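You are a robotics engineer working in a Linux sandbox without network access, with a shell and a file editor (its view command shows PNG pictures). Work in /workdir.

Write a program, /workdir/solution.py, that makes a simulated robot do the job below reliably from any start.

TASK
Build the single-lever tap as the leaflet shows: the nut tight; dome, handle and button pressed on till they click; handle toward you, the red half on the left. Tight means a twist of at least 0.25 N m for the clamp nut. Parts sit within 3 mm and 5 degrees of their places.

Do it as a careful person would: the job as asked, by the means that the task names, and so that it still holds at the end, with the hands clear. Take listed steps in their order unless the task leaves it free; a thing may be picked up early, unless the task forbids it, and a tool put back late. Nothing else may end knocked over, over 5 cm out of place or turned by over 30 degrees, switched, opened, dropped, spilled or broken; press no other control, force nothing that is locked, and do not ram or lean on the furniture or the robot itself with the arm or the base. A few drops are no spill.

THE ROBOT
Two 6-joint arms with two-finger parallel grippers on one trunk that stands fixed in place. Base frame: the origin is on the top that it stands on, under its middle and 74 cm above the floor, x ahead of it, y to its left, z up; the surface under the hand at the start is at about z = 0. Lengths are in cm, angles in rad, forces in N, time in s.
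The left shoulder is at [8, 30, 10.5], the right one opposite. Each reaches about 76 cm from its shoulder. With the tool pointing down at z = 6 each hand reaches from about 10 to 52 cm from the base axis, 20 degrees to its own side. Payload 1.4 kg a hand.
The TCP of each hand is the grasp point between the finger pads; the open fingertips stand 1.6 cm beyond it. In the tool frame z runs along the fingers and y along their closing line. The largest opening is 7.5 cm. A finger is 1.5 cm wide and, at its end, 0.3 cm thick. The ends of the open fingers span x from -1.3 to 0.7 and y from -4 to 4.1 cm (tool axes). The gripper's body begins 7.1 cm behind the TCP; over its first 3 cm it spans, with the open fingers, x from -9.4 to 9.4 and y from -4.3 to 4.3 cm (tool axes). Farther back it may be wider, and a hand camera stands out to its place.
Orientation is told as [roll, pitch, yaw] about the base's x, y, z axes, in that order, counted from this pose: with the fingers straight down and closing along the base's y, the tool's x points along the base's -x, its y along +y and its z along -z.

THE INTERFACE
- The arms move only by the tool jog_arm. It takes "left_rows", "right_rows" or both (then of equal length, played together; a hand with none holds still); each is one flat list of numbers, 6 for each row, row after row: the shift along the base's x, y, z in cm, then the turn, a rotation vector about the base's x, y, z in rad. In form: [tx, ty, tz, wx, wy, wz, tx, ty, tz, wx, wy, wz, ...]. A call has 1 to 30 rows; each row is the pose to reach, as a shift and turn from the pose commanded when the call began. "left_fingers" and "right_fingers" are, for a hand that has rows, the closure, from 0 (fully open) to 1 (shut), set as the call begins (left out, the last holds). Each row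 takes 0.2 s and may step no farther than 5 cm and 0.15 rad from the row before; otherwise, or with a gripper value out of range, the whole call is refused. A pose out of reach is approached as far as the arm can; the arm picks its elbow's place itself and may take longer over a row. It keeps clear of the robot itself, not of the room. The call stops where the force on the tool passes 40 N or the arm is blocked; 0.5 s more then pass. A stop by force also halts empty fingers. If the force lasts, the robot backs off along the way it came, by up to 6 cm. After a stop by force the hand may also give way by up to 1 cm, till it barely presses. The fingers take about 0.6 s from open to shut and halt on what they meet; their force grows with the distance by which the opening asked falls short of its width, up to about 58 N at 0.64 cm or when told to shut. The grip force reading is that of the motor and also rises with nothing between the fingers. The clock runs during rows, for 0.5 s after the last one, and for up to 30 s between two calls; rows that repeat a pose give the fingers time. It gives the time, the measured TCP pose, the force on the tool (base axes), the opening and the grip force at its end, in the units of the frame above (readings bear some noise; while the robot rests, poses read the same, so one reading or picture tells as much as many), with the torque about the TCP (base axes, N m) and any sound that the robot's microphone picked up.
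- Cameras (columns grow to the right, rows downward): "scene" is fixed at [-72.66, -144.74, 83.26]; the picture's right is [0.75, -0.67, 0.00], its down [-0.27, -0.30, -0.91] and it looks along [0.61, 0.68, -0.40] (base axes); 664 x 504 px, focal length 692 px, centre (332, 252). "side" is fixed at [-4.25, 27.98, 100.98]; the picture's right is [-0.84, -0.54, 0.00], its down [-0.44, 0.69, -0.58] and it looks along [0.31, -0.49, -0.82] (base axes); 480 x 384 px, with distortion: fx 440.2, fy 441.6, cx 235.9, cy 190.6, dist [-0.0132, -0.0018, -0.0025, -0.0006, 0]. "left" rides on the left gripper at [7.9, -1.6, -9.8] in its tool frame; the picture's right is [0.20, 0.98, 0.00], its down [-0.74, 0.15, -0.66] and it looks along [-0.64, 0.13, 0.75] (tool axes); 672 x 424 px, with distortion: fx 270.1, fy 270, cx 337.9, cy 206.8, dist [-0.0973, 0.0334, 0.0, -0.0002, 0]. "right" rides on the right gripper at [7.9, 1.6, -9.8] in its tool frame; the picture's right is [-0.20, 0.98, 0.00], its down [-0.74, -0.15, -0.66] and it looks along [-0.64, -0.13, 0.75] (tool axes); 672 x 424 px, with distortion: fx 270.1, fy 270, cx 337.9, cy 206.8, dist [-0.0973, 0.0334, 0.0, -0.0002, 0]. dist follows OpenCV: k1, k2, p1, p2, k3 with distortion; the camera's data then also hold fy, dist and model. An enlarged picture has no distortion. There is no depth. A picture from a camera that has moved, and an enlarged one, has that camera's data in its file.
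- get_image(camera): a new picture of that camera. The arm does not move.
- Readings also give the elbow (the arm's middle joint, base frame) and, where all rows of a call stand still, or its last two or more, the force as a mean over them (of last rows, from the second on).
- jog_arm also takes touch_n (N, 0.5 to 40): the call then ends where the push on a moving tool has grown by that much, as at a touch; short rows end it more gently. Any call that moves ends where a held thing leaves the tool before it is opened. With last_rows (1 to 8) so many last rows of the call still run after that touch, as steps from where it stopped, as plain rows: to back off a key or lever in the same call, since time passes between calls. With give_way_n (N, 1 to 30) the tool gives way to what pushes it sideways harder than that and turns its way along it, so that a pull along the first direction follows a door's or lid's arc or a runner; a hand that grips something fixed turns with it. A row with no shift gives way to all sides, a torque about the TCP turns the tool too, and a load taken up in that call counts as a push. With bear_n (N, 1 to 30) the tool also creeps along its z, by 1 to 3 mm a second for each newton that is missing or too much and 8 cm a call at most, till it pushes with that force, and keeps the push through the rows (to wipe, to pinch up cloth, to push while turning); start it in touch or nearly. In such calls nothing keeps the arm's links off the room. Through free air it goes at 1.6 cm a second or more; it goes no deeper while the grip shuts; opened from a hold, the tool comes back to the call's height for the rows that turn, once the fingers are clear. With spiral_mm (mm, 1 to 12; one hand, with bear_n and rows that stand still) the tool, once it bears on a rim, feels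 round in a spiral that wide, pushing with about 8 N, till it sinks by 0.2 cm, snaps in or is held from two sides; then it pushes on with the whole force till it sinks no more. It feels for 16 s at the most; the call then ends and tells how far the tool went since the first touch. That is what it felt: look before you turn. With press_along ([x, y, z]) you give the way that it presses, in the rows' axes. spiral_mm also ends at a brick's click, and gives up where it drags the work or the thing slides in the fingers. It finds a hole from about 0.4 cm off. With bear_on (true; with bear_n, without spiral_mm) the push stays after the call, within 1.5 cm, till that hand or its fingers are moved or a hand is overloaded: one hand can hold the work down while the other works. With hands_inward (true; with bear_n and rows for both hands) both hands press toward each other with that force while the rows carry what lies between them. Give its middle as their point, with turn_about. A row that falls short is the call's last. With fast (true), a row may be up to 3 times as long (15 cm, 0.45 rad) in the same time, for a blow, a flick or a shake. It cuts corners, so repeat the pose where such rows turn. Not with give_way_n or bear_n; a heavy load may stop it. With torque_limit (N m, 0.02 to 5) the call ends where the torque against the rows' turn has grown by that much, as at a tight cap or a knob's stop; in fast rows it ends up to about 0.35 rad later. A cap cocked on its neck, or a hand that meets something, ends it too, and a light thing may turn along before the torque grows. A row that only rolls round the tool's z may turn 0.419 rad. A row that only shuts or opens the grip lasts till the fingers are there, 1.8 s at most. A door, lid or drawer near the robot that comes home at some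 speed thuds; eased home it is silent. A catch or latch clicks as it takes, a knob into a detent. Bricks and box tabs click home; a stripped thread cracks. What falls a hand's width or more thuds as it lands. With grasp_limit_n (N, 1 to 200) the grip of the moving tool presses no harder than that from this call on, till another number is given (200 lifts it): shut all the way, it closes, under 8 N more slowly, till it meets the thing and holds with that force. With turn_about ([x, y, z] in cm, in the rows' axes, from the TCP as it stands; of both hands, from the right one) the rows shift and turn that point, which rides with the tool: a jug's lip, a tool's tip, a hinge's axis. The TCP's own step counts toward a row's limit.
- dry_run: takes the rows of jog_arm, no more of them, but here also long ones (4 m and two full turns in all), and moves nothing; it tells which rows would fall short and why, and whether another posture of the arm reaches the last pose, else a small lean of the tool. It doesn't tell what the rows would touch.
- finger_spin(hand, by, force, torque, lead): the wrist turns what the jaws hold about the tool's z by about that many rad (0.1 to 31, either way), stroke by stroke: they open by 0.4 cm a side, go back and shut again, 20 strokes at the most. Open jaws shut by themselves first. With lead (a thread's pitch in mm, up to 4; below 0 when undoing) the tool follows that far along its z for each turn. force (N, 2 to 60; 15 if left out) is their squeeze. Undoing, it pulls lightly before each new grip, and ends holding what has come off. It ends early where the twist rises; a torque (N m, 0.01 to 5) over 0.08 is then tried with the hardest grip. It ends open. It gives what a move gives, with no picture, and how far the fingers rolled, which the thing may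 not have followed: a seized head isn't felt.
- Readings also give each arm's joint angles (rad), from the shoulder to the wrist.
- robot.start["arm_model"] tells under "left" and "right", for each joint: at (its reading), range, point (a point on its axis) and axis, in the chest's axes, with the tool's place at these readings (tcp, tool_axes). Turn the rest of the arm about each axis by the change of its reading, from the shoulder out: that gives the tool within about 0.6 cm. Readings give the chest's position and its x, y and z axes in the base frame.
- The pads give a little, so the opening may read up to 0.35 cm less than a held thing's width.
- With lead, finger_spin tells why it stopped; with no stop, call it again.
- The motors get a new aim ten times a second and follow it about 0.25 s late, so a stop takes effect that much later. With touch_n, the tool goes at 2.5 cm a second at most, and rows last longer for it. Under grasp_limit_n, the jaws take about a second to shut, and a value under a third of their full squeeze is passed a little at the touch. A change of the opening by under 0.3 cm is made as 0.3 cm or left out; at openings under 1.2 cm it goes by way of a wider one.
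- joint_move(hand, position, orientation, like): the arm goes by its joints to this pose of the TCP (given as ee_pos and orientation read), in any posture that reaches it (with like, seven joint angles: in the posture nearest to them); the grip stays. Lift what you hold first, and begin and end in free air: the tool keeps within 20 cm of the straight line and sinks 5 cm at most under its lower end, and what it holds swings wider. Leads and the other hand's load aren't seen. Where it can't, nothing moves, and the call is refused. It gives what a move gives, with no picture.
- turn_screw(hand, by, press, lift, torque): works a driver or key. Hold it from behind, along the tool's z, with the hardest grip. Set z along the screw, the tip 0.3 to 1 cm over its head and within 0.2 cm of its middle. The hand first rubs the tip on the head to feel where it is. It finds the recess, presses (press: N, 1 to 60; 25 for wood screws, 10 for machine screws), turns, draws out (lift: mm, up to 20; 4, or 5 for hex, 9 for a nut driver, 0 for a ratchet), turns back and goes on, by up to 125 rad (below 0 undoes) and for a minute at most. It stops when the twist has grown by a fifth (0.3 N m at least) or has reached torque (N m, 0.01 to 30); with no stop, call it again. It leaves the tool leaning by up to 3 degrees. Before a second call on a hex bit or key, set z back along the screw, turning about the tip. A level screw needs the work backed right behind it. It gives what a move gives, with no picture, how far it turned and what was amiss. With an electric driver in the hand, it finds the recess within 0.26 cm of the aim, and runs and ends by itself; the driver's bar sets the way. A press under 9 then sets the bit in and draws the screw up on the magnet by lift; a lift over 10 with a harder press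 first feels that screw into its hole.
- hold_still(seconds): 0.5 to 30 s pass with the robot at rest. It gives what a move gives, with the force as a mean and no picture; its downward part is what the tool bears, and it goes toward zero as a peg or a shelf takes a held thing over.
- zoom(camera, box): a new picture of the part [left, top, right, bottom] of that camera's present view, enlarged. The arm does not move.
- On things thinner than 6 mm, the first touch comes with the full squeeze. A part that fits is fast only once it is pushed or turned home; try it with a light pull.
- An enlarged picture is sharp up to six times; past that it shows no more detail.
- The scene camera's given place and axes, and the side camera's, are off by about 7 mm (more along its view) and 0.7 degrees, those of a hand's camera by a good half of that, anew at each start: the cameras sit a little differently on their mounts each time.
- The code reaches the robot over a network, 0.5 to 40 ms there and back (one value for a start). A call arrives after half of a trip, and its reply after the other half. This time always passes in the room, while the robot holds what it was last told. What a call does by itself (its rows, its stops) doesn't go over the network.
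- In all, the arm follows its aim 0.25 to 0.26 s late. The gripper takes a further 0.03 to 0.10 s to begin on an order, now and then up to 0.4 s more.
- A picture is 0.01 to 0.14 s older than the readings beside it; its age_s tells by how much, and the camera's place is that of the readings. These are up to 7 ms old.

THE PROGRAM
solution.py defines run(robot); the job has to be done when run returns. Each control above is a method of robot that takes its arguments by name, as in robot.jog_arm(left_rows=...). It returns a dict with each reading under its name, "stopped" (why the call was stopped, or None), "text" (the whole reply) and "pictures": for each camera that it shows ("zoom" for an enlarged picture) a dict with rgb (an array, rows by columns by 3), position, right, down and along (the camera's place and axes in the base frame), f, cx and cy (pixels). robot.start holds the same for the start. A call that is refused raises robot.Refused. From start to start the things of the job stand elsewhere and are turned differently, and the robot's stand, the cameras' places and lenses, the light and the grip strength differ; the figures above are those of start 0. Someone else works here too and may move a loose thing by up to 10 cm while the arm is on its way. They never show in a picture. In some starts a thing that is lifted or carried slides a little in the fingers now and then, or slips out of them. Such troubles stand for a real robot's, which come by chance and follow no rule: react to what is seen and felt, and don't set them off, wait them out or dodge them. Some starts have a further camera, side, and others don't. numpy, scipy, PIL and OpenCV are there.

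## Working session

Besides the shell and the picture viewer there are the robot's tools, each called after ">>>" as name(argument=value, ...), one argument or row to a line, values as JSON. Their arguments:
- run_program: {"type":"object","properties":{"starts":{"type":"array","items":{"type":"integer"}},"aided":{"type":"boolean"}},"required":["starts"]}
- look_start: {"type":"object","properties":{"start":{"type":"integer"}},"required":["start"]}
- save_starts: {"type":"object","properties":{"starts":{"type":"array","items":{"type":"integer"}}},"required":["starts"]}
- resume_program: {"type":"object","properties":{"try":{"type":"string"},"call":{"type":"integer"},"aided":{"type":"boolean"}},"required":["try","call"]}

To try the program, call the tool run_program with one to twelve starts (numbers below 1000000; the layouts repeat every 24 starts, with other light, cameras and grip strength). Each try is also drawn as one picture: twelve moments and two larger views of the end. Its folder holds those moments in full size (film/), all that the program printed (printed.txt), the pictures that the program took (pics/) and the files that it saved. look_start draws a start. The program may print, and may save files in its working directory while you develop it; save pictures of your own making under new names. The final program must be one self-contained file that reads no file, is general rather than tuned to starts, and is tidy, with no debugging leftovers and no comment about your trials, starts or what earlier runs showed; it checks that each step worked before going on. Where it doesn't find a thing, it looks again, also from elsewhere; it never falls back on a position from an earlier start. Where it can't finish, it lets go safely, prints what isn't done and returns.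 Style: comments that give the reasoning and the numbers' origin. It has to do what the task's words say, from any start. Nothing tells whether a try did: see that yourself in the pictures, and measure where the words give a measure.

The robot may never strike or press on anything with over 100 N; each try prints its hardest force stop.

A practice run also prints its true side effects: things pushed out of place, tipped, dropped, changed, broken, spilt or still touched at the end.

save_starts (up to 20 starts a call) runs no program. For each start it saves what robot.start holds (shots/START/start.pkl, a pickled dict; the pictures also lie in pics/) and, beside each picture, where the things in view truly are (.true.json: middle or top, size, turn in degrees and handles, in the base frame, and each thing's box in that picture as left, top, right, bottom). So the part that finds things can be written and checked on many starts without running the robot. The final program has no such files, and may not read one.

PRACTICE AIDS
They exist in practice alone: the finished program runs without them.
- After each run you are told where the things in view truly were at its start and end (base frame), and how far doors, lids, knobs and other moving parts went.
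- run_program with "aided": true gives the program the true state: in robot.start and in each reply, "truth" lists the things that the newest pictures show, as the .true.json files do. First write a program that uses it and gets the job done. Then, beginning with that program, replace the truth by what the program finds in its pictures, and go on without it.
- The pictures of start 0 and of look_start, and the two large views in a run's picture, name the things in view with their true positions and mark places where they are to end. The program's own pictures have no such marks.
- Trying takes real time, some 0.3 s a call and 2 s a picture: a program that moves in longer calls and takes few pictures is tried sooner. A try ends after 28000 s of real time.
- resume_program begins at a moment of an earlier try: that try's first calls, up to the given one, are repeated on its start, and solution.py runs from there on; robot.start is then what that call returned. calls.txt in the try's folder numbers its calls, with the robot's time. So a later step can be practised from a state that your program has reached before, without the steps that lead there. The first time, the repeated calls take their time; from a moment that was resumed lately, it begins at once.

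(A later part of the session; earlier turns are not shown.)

```bash
cd /workdir; ls; wc -l src/*.py exp/*.py tools/*.py
```

```text
exp
pics
resume.txt
runs
shots
solution.py
src
start0
tools
   169 src/a_geom.py
   121 src/b_mesh.py
   101 src/c_parts.py
   237 src/d_vision.py
   124 src/e_space.py
   226 src/f_arm.py
   192 src/g_cell.py
   128 src/h_plan.py
   208 src/i_find.py
   231 src/j_survey.py
    70 exp/base0.py
    94 exp/dev.py
    14 exp/e1.py
    21 exp/e2.py
     9 exp/e3.py
    35 exp/e4.py
    88 exp/p1.py
   110 exp/p2.py
    28 exp/p3.py
    23 exp/s1.py
     6 exp/s2.py
     5 tools/build.py
    31 tools/calib.py
    10 tools/exq.py
    15 tools/lib.py
    14 tools/mont.py
     6 tools/ov.py
    45 tools/shapes0.py
    35 tools/stack.py
    26 tools/sv.py
  2422 total
```

```bash
cd /workdir; cat src/i_find.py src/j_survey.py
```

```text
# -------------------------------------------------------------- finding things
# What things stand on; these two are never explained away.
TABLE, BOARD = PAPER + 1, PAPER + 2
# How each kind comes to rest, apart from its turn about the upright. The spout sits on its peg,
# stands on its hub and its nose, or lies on either side.
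RESTS = {kind: [np.eye(4)] for kind in SOLIDS}
RESTS["glide ring"] = [pose(p=(0, 0, 1.6))]
RESTS["spout"] = [pose(p=(0, 0, 1.2)), pose(rot([0, 0.35, 0]), (0, 0, 0.94))] + [
    pose(rot([side * math.pi / 2, 0, 0]) @ rot([0, 0, -0.1 * side]), (0, 0, 2.75)) for side in (1, -1)]
USUAL = {kind: len(rests) for kind, rests in RESTS.items()}
# The further rests are tried only for a thing that has gone from its place.
RESTS["glide ring"].append(np.eye(4))
ROUND = ("base ring", "glide ring", "nut", "dome")
# Things that look the same after half a turn.
TWOFOLD = ("tap", "ribbed board")


def rest_of(kind, T):
    return int(np.argmin([norm((T - rest)[2] * (1, 1, 1, 0.2)) for rest in RESTS[kind]]))


def at_rest(kind, T):
    """The pose without the height and tilt that a fit's errors gave it."""
    if kind == "spout":
        return T
    rest = RESTS[kind][rest_of(kind, T)]
    return flat_pose(T[0, 3], T[1, 3], 0, yaw_of(T @ inv(rest))) @ rest


def ramp(x, none, full):
    return np.clip((x - none) / (full - none), 0, 1)


def colour_maps(view):
    """For each material how much each pixel looks like it, 0 to 1.

    The measures are log(red/green) and log(blue/green); the limits lie between the clusters that
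    the materials form in them. The teal table serves as the reference for cast and brightness.
    """
    red, green, blue = np.log(view.smooth + 8).transpose(2, 0, 1)
    u, v = red - green, blue - green
    teal = (u < -0.2) & (np.abs(v - 0.04) < 0.15)
    cast, level = (np.median(v[teal]) - 0.04, np.median(green[teal])) if teal.sum() > 500 else (0, 4.7)
    u, v, light = u + cast, v - cast, green - level
    yellow = -v - 1.7 * u
    maps = {TABLE: ramp(u, -0.07, -0.15) * ramp(np.abs(v - 0.04), 0.2, 0.12),
            BLUE: ramp(v, 0.18, 0.3), RED: ramp(u + np.minimum(v, 0), 0.15, 0.3),
            BRASS: ramp(yellow, 0.06, 0.18) * ramp(v, -0.12, -0.22),
            WOOD: ramp(v, -0.07, -0.15) * ramp(u, 0, 0.05) * ramp(yellow, 0.25, 0.12)}
    coloured = np.maximum.reduce([maps[m] for m in (BLUE, RED, BRASS, WOOD)])
    maps[CHROME] = (1 - maps[TABLE]) * (1 - 0.8 * coloured)
    maps[WHITE] = (1 - maps[TABLE]) * (1 - coloured) * ramp(light, 0.1, 0.45)
    maps[PAPER] = (1 - maps[TABLE]) * (1 - 0.5 * coloured) * ramp(light, -0.5, 0.1)
    maps[YELLOW], maps[BOARD] = np.maximum(maps[BRASS], maps[WOOD]), maps[WOOD]
    return maps


def silhouette(view, bodies, grow):
    """The pixels that (shape, pose in the camera's axes) bodies cover, and `grow` more round them."""
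    mask = np.zeros(view.rgb.shape[:2], np.uint8)
    for shape, A in bodies:
        corners = apply(A, shape.vertices)[shape.quads]
        for quad in np.round(view.pixels(corners[corners[..., 2].min(1) > 0.5])).astype(np.int32):
            cv2.fillConvexPoly(mask, quad, 1)
    return cv2.dilate(mask, np.ones((2 * grow + 1,) * 2)) > 0


_templates = {}


def template(kind, rest):
    """Groups (material, points): the thing's own materials, then a band of the ground round it.

    A point of the surface lies within the outline from every side, so one template serves all
    views. Of chrome only the top counts, for its sides mirror the table. A point of the band has
    two heights: the thing may hide its foot or its top, but never both.
    """
    if (kind, rest) not in _templates:
        shape, T = shape_of(kind, 24), RESTS[kind][rest]
        P, face = shape.surface_points(math.sqrt(shape.areas.sum() / 3000))
        P, material, up = apply(T, P), shape.material[face], shape.normals[face] @ T[2, :3]
        shown = (up > np.where(np.isin(material, (CHROME, WOOD)), 0.5, -0.5)) & ~np.isin(material, (BLACK, YELLOW))
        shown &= P[:, 2] < 12

        def some(points, count):
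            return points[np.linspace(0, len(points) - 1, count).astype(int)]
        # A lever, a tube or a peg is a group of its own, so that it can't be missing unnoticed.
        key = 2 * material + (face >= shape.main_faces)
        keys = np.unique(key[shown])
        groups = [(k // 2, some(P[shown & (key == k)], 40 // len(keys))[:, None]) for k in keys]
        if kind == "leaflet":
            # Only the table beside and behind its corners tells it from the foot of a wall.
            bands = [[(x, y, 0) for x in (1.5, 3) for y in range(-20, 21, 5)],
                     [(x, y, 0) for x in (-1, -3, -5) for y in (-28, -24, 24, 28)]]
            groups += [(TABLE, np.array(band, float)[:, None]) for band in bands]
        else:
            band, tree = 0.6 + 0.06 * shape.radius, cKDTree(P[:, :2])
            x, y = (np.arange(P[:, k].min() - 2 * band, P[:, k].max() + 2 * band, band / 3) for k in (0, 1))
            around = np.stack(np.meshgrid(x, y), -1).reshape(-1, 2)
            around = some(around[np.abs(tree.query(around)[0] - band) < band / 4], 32)
            heights = [P[column, 2] for column in tree.query_ball_point(around, 2 * band)]
            pairs = np.array([[(*p, z.min()), (*p, z.max())] for p, z in zip(around, heights)])
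            groups.append((BOARD if (kind, rest) == ("glide ring", 0) else TABLE, pairs))
        _templates[kind, rest] = groups
    return _templates[kind, rest]


def borne_out(groups, evidence_at):
    """For each group of a template how well the evidence bears it out, 0 to 1; what is hidden gives 0.5."""
    means = np.array([sum(functools.reduce(np.maximum, [evidence_at(material, p) for p in pair]) for pair in points)
                      / len(points) for material, points in groups])
    return np.maximum(0.5 + 0.5 * means, 0)


class Sight:
    """What one picture says about the table's top: evidence for each material, from -1 to 1.

    Pixels that the robot hides, or that a known thing explains, say 0.
    """
    RANGE = 85.0

    def __init__(self, view):
        self.view, maps = view, colour_maps(view)
        free = ~silhouette(view, view.blockers, 3)
        self.evidence = {m: ((2 * p - 1) * free).astype(np.float32) for m, p in maps.items()}
        # Teal things in the room are small beside the table.
        teal = cv2.morphologyEx(((maps[TABLE] > 0.5) & free).astype(np.uint8), cv2.MORPH_OPEN, np.ones((5, 5)))
        _, labels, stats, _ = cv2.connectedComponentsWithStats(teal)
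        areas = np.r_[0, stats[1:, cv2.CC_STAT_AREA]]
        v, u = np.nonzero((areas > max(0.1 * areas.max(), 500))[labels][::3, ::3])
        self.table_pixels = 3 * np.stack([u, v], 1).astype(np.int32)
        # Beyond the table's outline the walls look like chrome and the floor like wood.
        over = np.zeros(free.shape, np.uint8)
        if len(u):
            cv2.fillConvexPoly(over, cv2.convexHull(self.table_pixels), 1)
        for m in (CHROME, WHITE, WOOD, RED):
            self.evidence[m] = np.where(over, self.evidence[m], np.minimum(self.evidence[m], 0))

    def table_points(self):
        P = self.view.on_level(self.table_pixels, 0)
        return P[np.linalg.norm(P - self.view.eye, axis=1) < self.RANGE, :2]

    def explain(self, shape, T):
        """Takes a found thing out of the evidence for its own materials."""
        body, own = (shape, inv(self.view.T) @ T), set(shape.material)
        mask, pale = silhouette(self.view, [body], 2), {CHROME, WHITE}
        for m, evidence in self.evidence.items():
            if m in (TABLE, BOARD):
                evidence[mask] = np.maximum(evidence[mask], 0.3)
            elif m in own or PAPER in own or m in pale and own & pale or m == PAPER:
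                evidence[mask] = np.minimum(evidence[mask], 0)
        self.view.blockers.append(body)

    def explained(self):
        return [(shape, self.view.T @ A) for shape, A in self.view.blockers[2:]]

    def agreement(self, kind, T):
        rest = rest_of(kind, T)
        T = T @ inv(RESTS[kind][rest])

        def evidence_at(material, point):
            uv = self.view.project(apply(T, point))
            return self.evidence[material][round(uv[1]), round(uv[0])] if self.view.inside(uv, 0) else 0.0
        shares = borne_out(template(kind, rest), evidence_at)
        return math.sqrt(shares.mean() * shares.min())

    def candidates(self, kind, rest, count, near=None, reach=None):
        """The likeliest poses of a kind on the table, or within `reach` of the place `near`."""
        view, shape, points = self.view, shape_of(kind, 24), self.table_points()
        if len(points) < 50:
            return []
        step = 0.3 if shape.radius < 2 else 0.5 if shape.radius < 8 else 0.7 if shape.radius < 20 else 1.5
        hull = cv2.convexHull(points.astype(np.float32))[:, 0]
        lo, hi = hull.min(0) - 4, hull.max(0) + 4
        if near is not None:
            lo, hi = np.maximum(lo, near[:2] - reach), np.minimum(hi, near[:2] + reach)
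        if (hi - lo).min() < 2 * step:
            return []
        nx, ny = ((hi - lo) / step).astype(int)
        pad = int(2.2 * shape.radius / step) + 8
        allowed = cv2.fillConvexPoly(np.zeros((ny, nx), np.uint8), np.round((hull - lo) / step).astype(np.int32), 1)
        allowed = cv2.dilate(allowed, np.ones((int(8 / step),) * 2))
        K = np.array([[view.f, 0, view.centre[0]], [0, view.f, view.centre[1]], [0, 0, 1]])
        A, levels = inv(view.T), {}

        def from_above(material, cell):
            """For each place on the grid the evidence at a point that lies `cell` steps off it."""
            i, j, h = cell
            if (material, h) not in levels:
                H = K @ np.c_[A[:3, :2] * step, apply(A, np.append(lo - pad * step, h * step))]
                levels[material, h] = cv2.warpPerspective(self.evidence[material], H, (nx + 2 * pad, ny + 2 * pad),
                                                          flags=cv2.INTER_LINEAR | cv2.WARP_INVERSE_MAP)
            return levels[material, h][pad + j:pad + j + ny, pad + i:pad + i + nx]

        turns = 1 if kind in ROUND else 12 if shape.radius < 5 else 48
        yaws = np.arange(turns // (1 + (kind in TWOFOLD))) * 2 * math.pi / turns
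        groups = template(kind, rest)
        votes = allowed * np.array([
            borne_out([(m, np.round(points @ rot([0, 0, yaw]).T / step).astype(int).tolist()) for m, points in groups],
                      from_above).prod(0) for yaw in yaws]) ** (1 / len(groups))
        found, apart = [], int(max(2.5, 0.25 * shape.radius) / step)
        for _ in range(count):
            k, j, i = np.unravel_index(votes.argmax(), votes.shape)
            if votes[k, j, i] < 0.55:
                break
            found.append(flat_pose(*(lo + step * np.array([i, j])), 0, yaws[k]) @ RESTS[kind][rest])
            votes[:, max(j - apart, 0):j + apart + 1, max(i - apart, 0):i + apart + 1] = 0
        return found
# ------------------------------------------------------------- looking around
# Large things first: once they are explained, their pieces can't pass for small ones.
STAGES = [("tap",), ("leaflet",), ("peg board", "ribbed board"), ("spout",), ("glide ring",),
          ("base ring", "nut", "dome", "handle", "cartridge", "button")]


def freedom_of(kind, shift=1.5):
    """How far a thing may be from its guessed rest; the spout may lie on other things."""
    if kind == "spout":
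        return spread((shift, shift, 0.6), 0.08, 0.12)
    return spread((shift, shift, 0.03), 0.004, 0.15)


def rated(sight, kind, fit):
    """Gives a fit its quality, from its edges, its colours and how much of the thing shows."""
    # Wood before wood and chrome that mirrors the table leave some edges faint even in a right fit.
    edges = fit.score / {"ribbed board": 0.8, "dome": 0.92, "spout": 0.92}.get(kind, 1) * min(fit.count / 40, 1)
    fit.kind, fit.colour = kind, sight.agreement(kind, fit.T)
    shown = min(fit.share / (0.3 if kind == "leaflet" else 0.75), 1)
    fit.quality = edges * shown * ramp(fit.colour, 0.3, 0.75) - 0.004 * fit.surprise
    return fit


def variants(kind, T):
    """Poses near T from which a fit would not get to each other by itself."""
    if kind == "tap":
        return [T @ flat_pose(0, 0, 0, a) for a in np.arange(12) * math.pi / 12]
    if kind == "spout":
        return [T @ pose(rot([0, pitch, yaw])) for pitch in (0, -0.1, 0.1) for yaw in (0, -0.1, 0.1)]
    return [T]


def offers(cell, arm, sight, kind, rests):
    """The two best fits of a kind in a whole picture, or three where two are to be found."""
    fits = [rated(sight, kind, refine([sight.view], shape_of(kind, 24), T, cell.doubt(arm, T, freedom_of(kind)),
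                                      (10, 7, 5, 3, 2)))
            for rest in range(rests) for T in sight.candidates(kind, rest, 3)]
    fits = [fit for fit in fits if fit.quality > 0.42]
    return sorted(fits, key=lambda fit: -fit.quality)[:2 + (kind == "glide ring")]


def colour_match(view, maps, shape, T):
    """The sum of the evidence (-1 to 1) at the shown points of a shape's painted faces, and their number."""
    P, face = shape.surface_points(shape.radius / 22)
    A = inv(view.T) @ T
    C, material = apply(A, P), shape.material[face]
    shown = shape.facing(inv(A)[:3, 3])[face] & np.isin(material, (BRASS, WOOD, BLUE, RED, YELLOW))
    shown &= view.inside(view.pixels(C))
    shown[shown] = ~view.hidden(C[shown], [(shape, A), *view.blockers])
    u, v = np.round(view.pixels(C[shown])).astype(int).T
    # The cartridge's rib is small and all that tells its turn, so it counts threefold.
    return sum((2 * maps[m][v, u] - 1)[material[shown] == m].sum() * (3 if m == YELLOW else 1)
               for m in set(material[shown])), len(u)


def examine(cell, arm, kind, T, others, shift=1.5):
    """Fits a thing in an enlarged picture. Colours tell how the cartridge and the button are turned."""
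    shape = shape_of(kind)
    view = arm.look(apply(T, shape.middle), shape.radius + 1.5)
    view.blockers += [(other, inv(view.T) @ B) for other, B in others]
    fit = search(view, shape, variants(kind, T), cell.doubt(arm, T, freedom_of(kind, shift)), keep=3)
    if kind in ("cartridge", "button"):
        maps, turns = colour_maps(view), [flat_pose(0, 0, 0, a) for a in np.arange(36) * math.pi / 18]
        match = np.array([total - count for total, count in
                          (colour_match(view, maps, shape_of(kind, 24), fit.T @ turn) for turn in turns)])
        likely = [turns[k] for k in np.argsort(-match)[:9] if match[k] >= match.max() - 12]
        fit = max((refine([view], shape, fit.T @ turn, cell.doubt(arm, T @ turn, freedom_of(kind, shift)),
                          (10, 7, 5, 3, 2), prior=T @ turn) for turn in likely), key=lambda f: f.score)
    fit.view = view
    return fit


def check_known(cell, arm, sight):
    """Explains the things that are where they were; one whose place is bare counts as lost."""
    view = sight.view
    if cell.tap_found:
        shape = cell.tap_shape()
        fit = search(view, shape, [cell.tap], cell.doubt(arm, cell.tap, CLAMPED, True))
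        total, count = colour_match(view, colour_maps(view), shape, fit.T)
        if fit.score > 0.6 and fit.count > 80 and fit.surprise < 30 and total > 0.4 * count > 40:
            cell.learn(arm, view, fit, CLAMPED, True)
            sight.trusted = True
        sight.explain(shape, cell.tap)
    for thing in sorted(cell.loose(), key=lambda t: -shape_of(t.kind, 24).radius):
        shape = shape_of(thing.kind, 24)
        middle = apply(inv(view.T) @ thing.T, shape.middle)
        if not thing.sure or not view.inside(view.pixels(middle), -view.f * shape.radius / max(middle[2], 5)):
            continue
        doubt = cell.doubt(arm, thing.T, freedom_of(thing.kind, 0.6))
        fit = rated(sight, thing.kind, search(view, shape, [thing.T], doubt, keep=1))
        near = norm(middle) < 32 and doubt.diagonal()[:3].max() < 1
        if fit.quality > 0.5:
            sight.explain(shape, fit.T)
            if near and fit.quality > Thing.SURE:
                thing.T = at_rest(thing.kind, fit.T)
        elif near and thing.kind != "leaflet" and sight.agreement(thing.kind, thing.T) < 0.3:
            thing.quality = 0.0
        else:
            sight.explain(shape, thing.T)


def scan(cell, arm, thorough=False):
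    """Takes a picture where the arm stands, and places all that it shows of the missing things."""
    sight = Sight(arm.look())
    sight.trusted = False
    check_known(cell, arm, sight)
    for stage in STAGES:
        missing = [thing for thing in cell.things if not thing.sure and thing.kind in stage]
        rests = {t.kind: len(RESTS[t.kind]) if thorough or t.T is not None and not t.quality else USUAL[t.kind]
                 for t in missing}
        if stage == ("tap",) and not cell.tap_found:
            rests = {"tap": 1}
        before, others = sight.view.T, sight.explained()
        fits = [rated(sight, kind, examine(cell, arm, kind, at_rest(kind, offer.T), others))
                for kind in rests for offer in offers(cell, arm, sight, kind, rests[kind])]
        for fit in sorted(fits, key=lambda fit: -fit.quality):
            T = sight.view.T @ inv(before) @ fit.T
            same = [t for t in cell.loose() if t.kind == fit.kind and norm(gap(t.T, T)[:3]) < 3.5]
            thing = min((t for t in same or missing if t in missing and t.kind == fit.kind),
                        key=lambda t: t.quality, default=None)
            sure = fit.quality >= Thing.SURE
            wanted = fit.quality > 0.5 if thing else fit.kind == "tap" and sure and not cell.tap_found
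            if not wanted or sight.agreement(fit.kind, T) < 0.8 * fit.colour:
                continue
            if sure and sight.view.T is before and stage in STAGES[:3]:
                T = cell.learn(arm, fit.view, fit, freedom_of(fit.kind))
                sight.view.T, sight.trusted = fit.view.T, True
            if thing is None:
                cell.calibration.set_tap(arm, T)
                cell.tap_found = True
            else:
                missing.remove(thing)
                if fit.quality > thing.quality:
                    thing.T, thing.quality = at_rest(fit.kind, T), fit.quality
            sight.explain(shape_of(fit.kind, 24), T)
    if sight.trusted:
        cell.table = np.concatenate([cell.table, sight.table_points()])
        face_leaflet(cell)


def face_leaflet(cell):
    """The leaflet faces whoever works here and has the wall behind it: that gives the tap's front,
    and the side on which the table ends at a wall."""
    leaflet = next(thing for thing in cell.things if thing.kind == "leaflet")
    if not leaflet.sure:
        return
    if cell.tap_found and cell.tap[:3, 0] @ leaflet.T[:3, 0] < 0:
        cell.calibration.x[-1] += math.pi
    stand = apply(leaflet.T, [(-19, -21, 0), (-19, 21, 0)])[:, :2]
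    cell.table = cv2.convexHull(np.concatenate([cell.table, stand]).astype(np.float32))[:, 0].astype(float)
    corners = cv2.approxPolyDP(cell.table.astype(np.float32), 1.5, True)[:, 0]
    cell.walls = []
    for a, b in zip(corners, np.roll(corners, -1, 0)):
        outward = unit([b[1] - a[1], a[0] - b[0]])
        if norm(b - a) > 15 and outward @ leaflet.T[:2, 0] < -0.85:
            # Cable ducts stand out from the wall by some 4 cm.
            T = flat_pose(*a, 0, math.atan2(outward[1], outward[0]))
            cell.walls.append(cuboid((-5, -200, -10), (100, 200, 200), T))


def stance(arm, heading, out, height, lean):
    q = arm.kin.inverse(tool_pose((arm.kin.base[0] + out, arm.kin.base[1], height), 0, lean))[0]
    return np.r_[heading, q[1:]]


def outlooks(cell, arm, centre):
    """Postures to look from. Till the wall is known the arm stays drawn in and turns only inward."""
    headings = -arm.side * np.arange(-2.1 if cell.walls else 0, 2.5, 0.3)
    qs = [stance(arm, h, *s) for h in headings for s in ((17, 21.5, 0.3), (16, 17.5, 0.0))]
    if cell.walls and centre is not None:
        bearing = math.atan2(*(centre[:2] - arm.kin.base)[::-1])
        for turn, back in itertools.product((-1.2, -0.6, 0, 0.6, 1.2), (0, 10)):
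            place = flat_pose(*centre[:2], 20, bearing + turn) @ pose(p=(-back, 0, 0))
            q, margin = arm.kin.inverse(tool_pose(place[:3, 3], bearing + turn, 0.1))
            qs += [q] * int(margin > 0.05)
    qs = np.array(qs)
    return qs[room(arm, qs, hand_balls(0), cell.space(arm)) > 2.5]


def shown_by(arm, q, spots):
    """How well the camera shows each spot from a posture, 0 to 1; the shut fingers hide a wedge."""
    C = apply(inv(arm.true_pose(q) @ arm.mount), spots)
    x, y = (C[:, :2] / np.maximum(C[:, 2:], 1)).T
    shown = (np.abs(x) < 1.1) & (np.abs(y) < 0.66) & (np.abs(x) > 0.08 + 0.6 * (y + 0.05)) | (
        (np.abs(x) < 0.5) & (y > -0.66) & (y < -0.25))
    return shown * ramp(np.linalg.norm(C, axis=1), 85, 35)


def survey(cell, wanted, tries=14):
    """Looks from wherever most of the unseen table shows, till the wanted things are found."""
    def missing():
        # What lies partly under something else never scores well, so the bar sinks as the search goes on.
        return [thing for thing in wanted if thing.quality < max(Thing.SURE - 0.02 * max(len(used) - 3, 0), 0.5)]
    spots = np.stack(np.meshgrid(np.arange(-18, 90, 4.0), np.arange(-90, 91, 4.0), [1.0]), -1).reshape(-1, 3)
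    unseen, used = np.ones(len(spots)), []
    for count in range(tries):
        if cell.tap_found and not missing():
            return
        gone = [thing.T[:3, 3] for thing in missing() if thing.T is not None and thing.kind != "leaflet"]
        centre = gone[0] if gone else cell.tap[:3, 3] if cell.tap_found else None
        # The parts lie round the tap; a moved or dropped one lies near where it was.
        away = np.linalg.norm(spots - (np.array([35, 0, 0]) if centre is None else centre), axis=1)
        worth = unseen / (1 + (away / (50 if centre is None else 12 + 4 * count if gone else 30)) ** 4)
        worth *= Space(cell.walls).distance(spots) > 0 if cell.walls else 1
        choices = [((worth * shown_by(arm, q, spots)).sum() / (1 + 0.2 * norm(q - arm.read_angles())), arm, q)
                   for arm in cell.arms if arm.held is None for q in outlooks(cell, arm, centre)
                   if not any(arm is a and norm(q - p) < 0.1 for a, p in used)]
        if not choices:
            break
        _, arm, q = max(choices, key=lambda choice: choice[0])
        used.append((arm, q))
        try:
            travel(arm, q, fingers=1.0)
        except Setback:
            continue
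        scan(cell, arm, thorough=count > tries // 2)
        unseen *= 1 - 0.7 * shown_by(arm, q, spots)
    if missing() or not cell.tap_found:
        raise Setback("can't find the " + ", the ".join(["tap"] * (not cell.tap_found) + [t.kind for t in missing()]))


def wake_up(cell):
    """Draws both hands up and in without turning the arms, which is safe whatever stands about."""
    for arm in cell.arms:
        if arm.fit_mount(cell.robot.start["pictures"][arm.name]) < 0.6:
            arm.fit_mount(cell.call("get_image", camera=arm.name)["pictures"][arm.name])
        q = arm.kin.inverse(arm.aim)[0]
        up = arm.kin.inverse(shifted(arm.aim, (-1.5, 0, 4)))[0]
        arm.run(path_through(arm, [q, up, tucked(arm, q[0])], 3.2)[0], fingers=1.0)
    for arm in cell.arms:
        scan(cell, arm)
```

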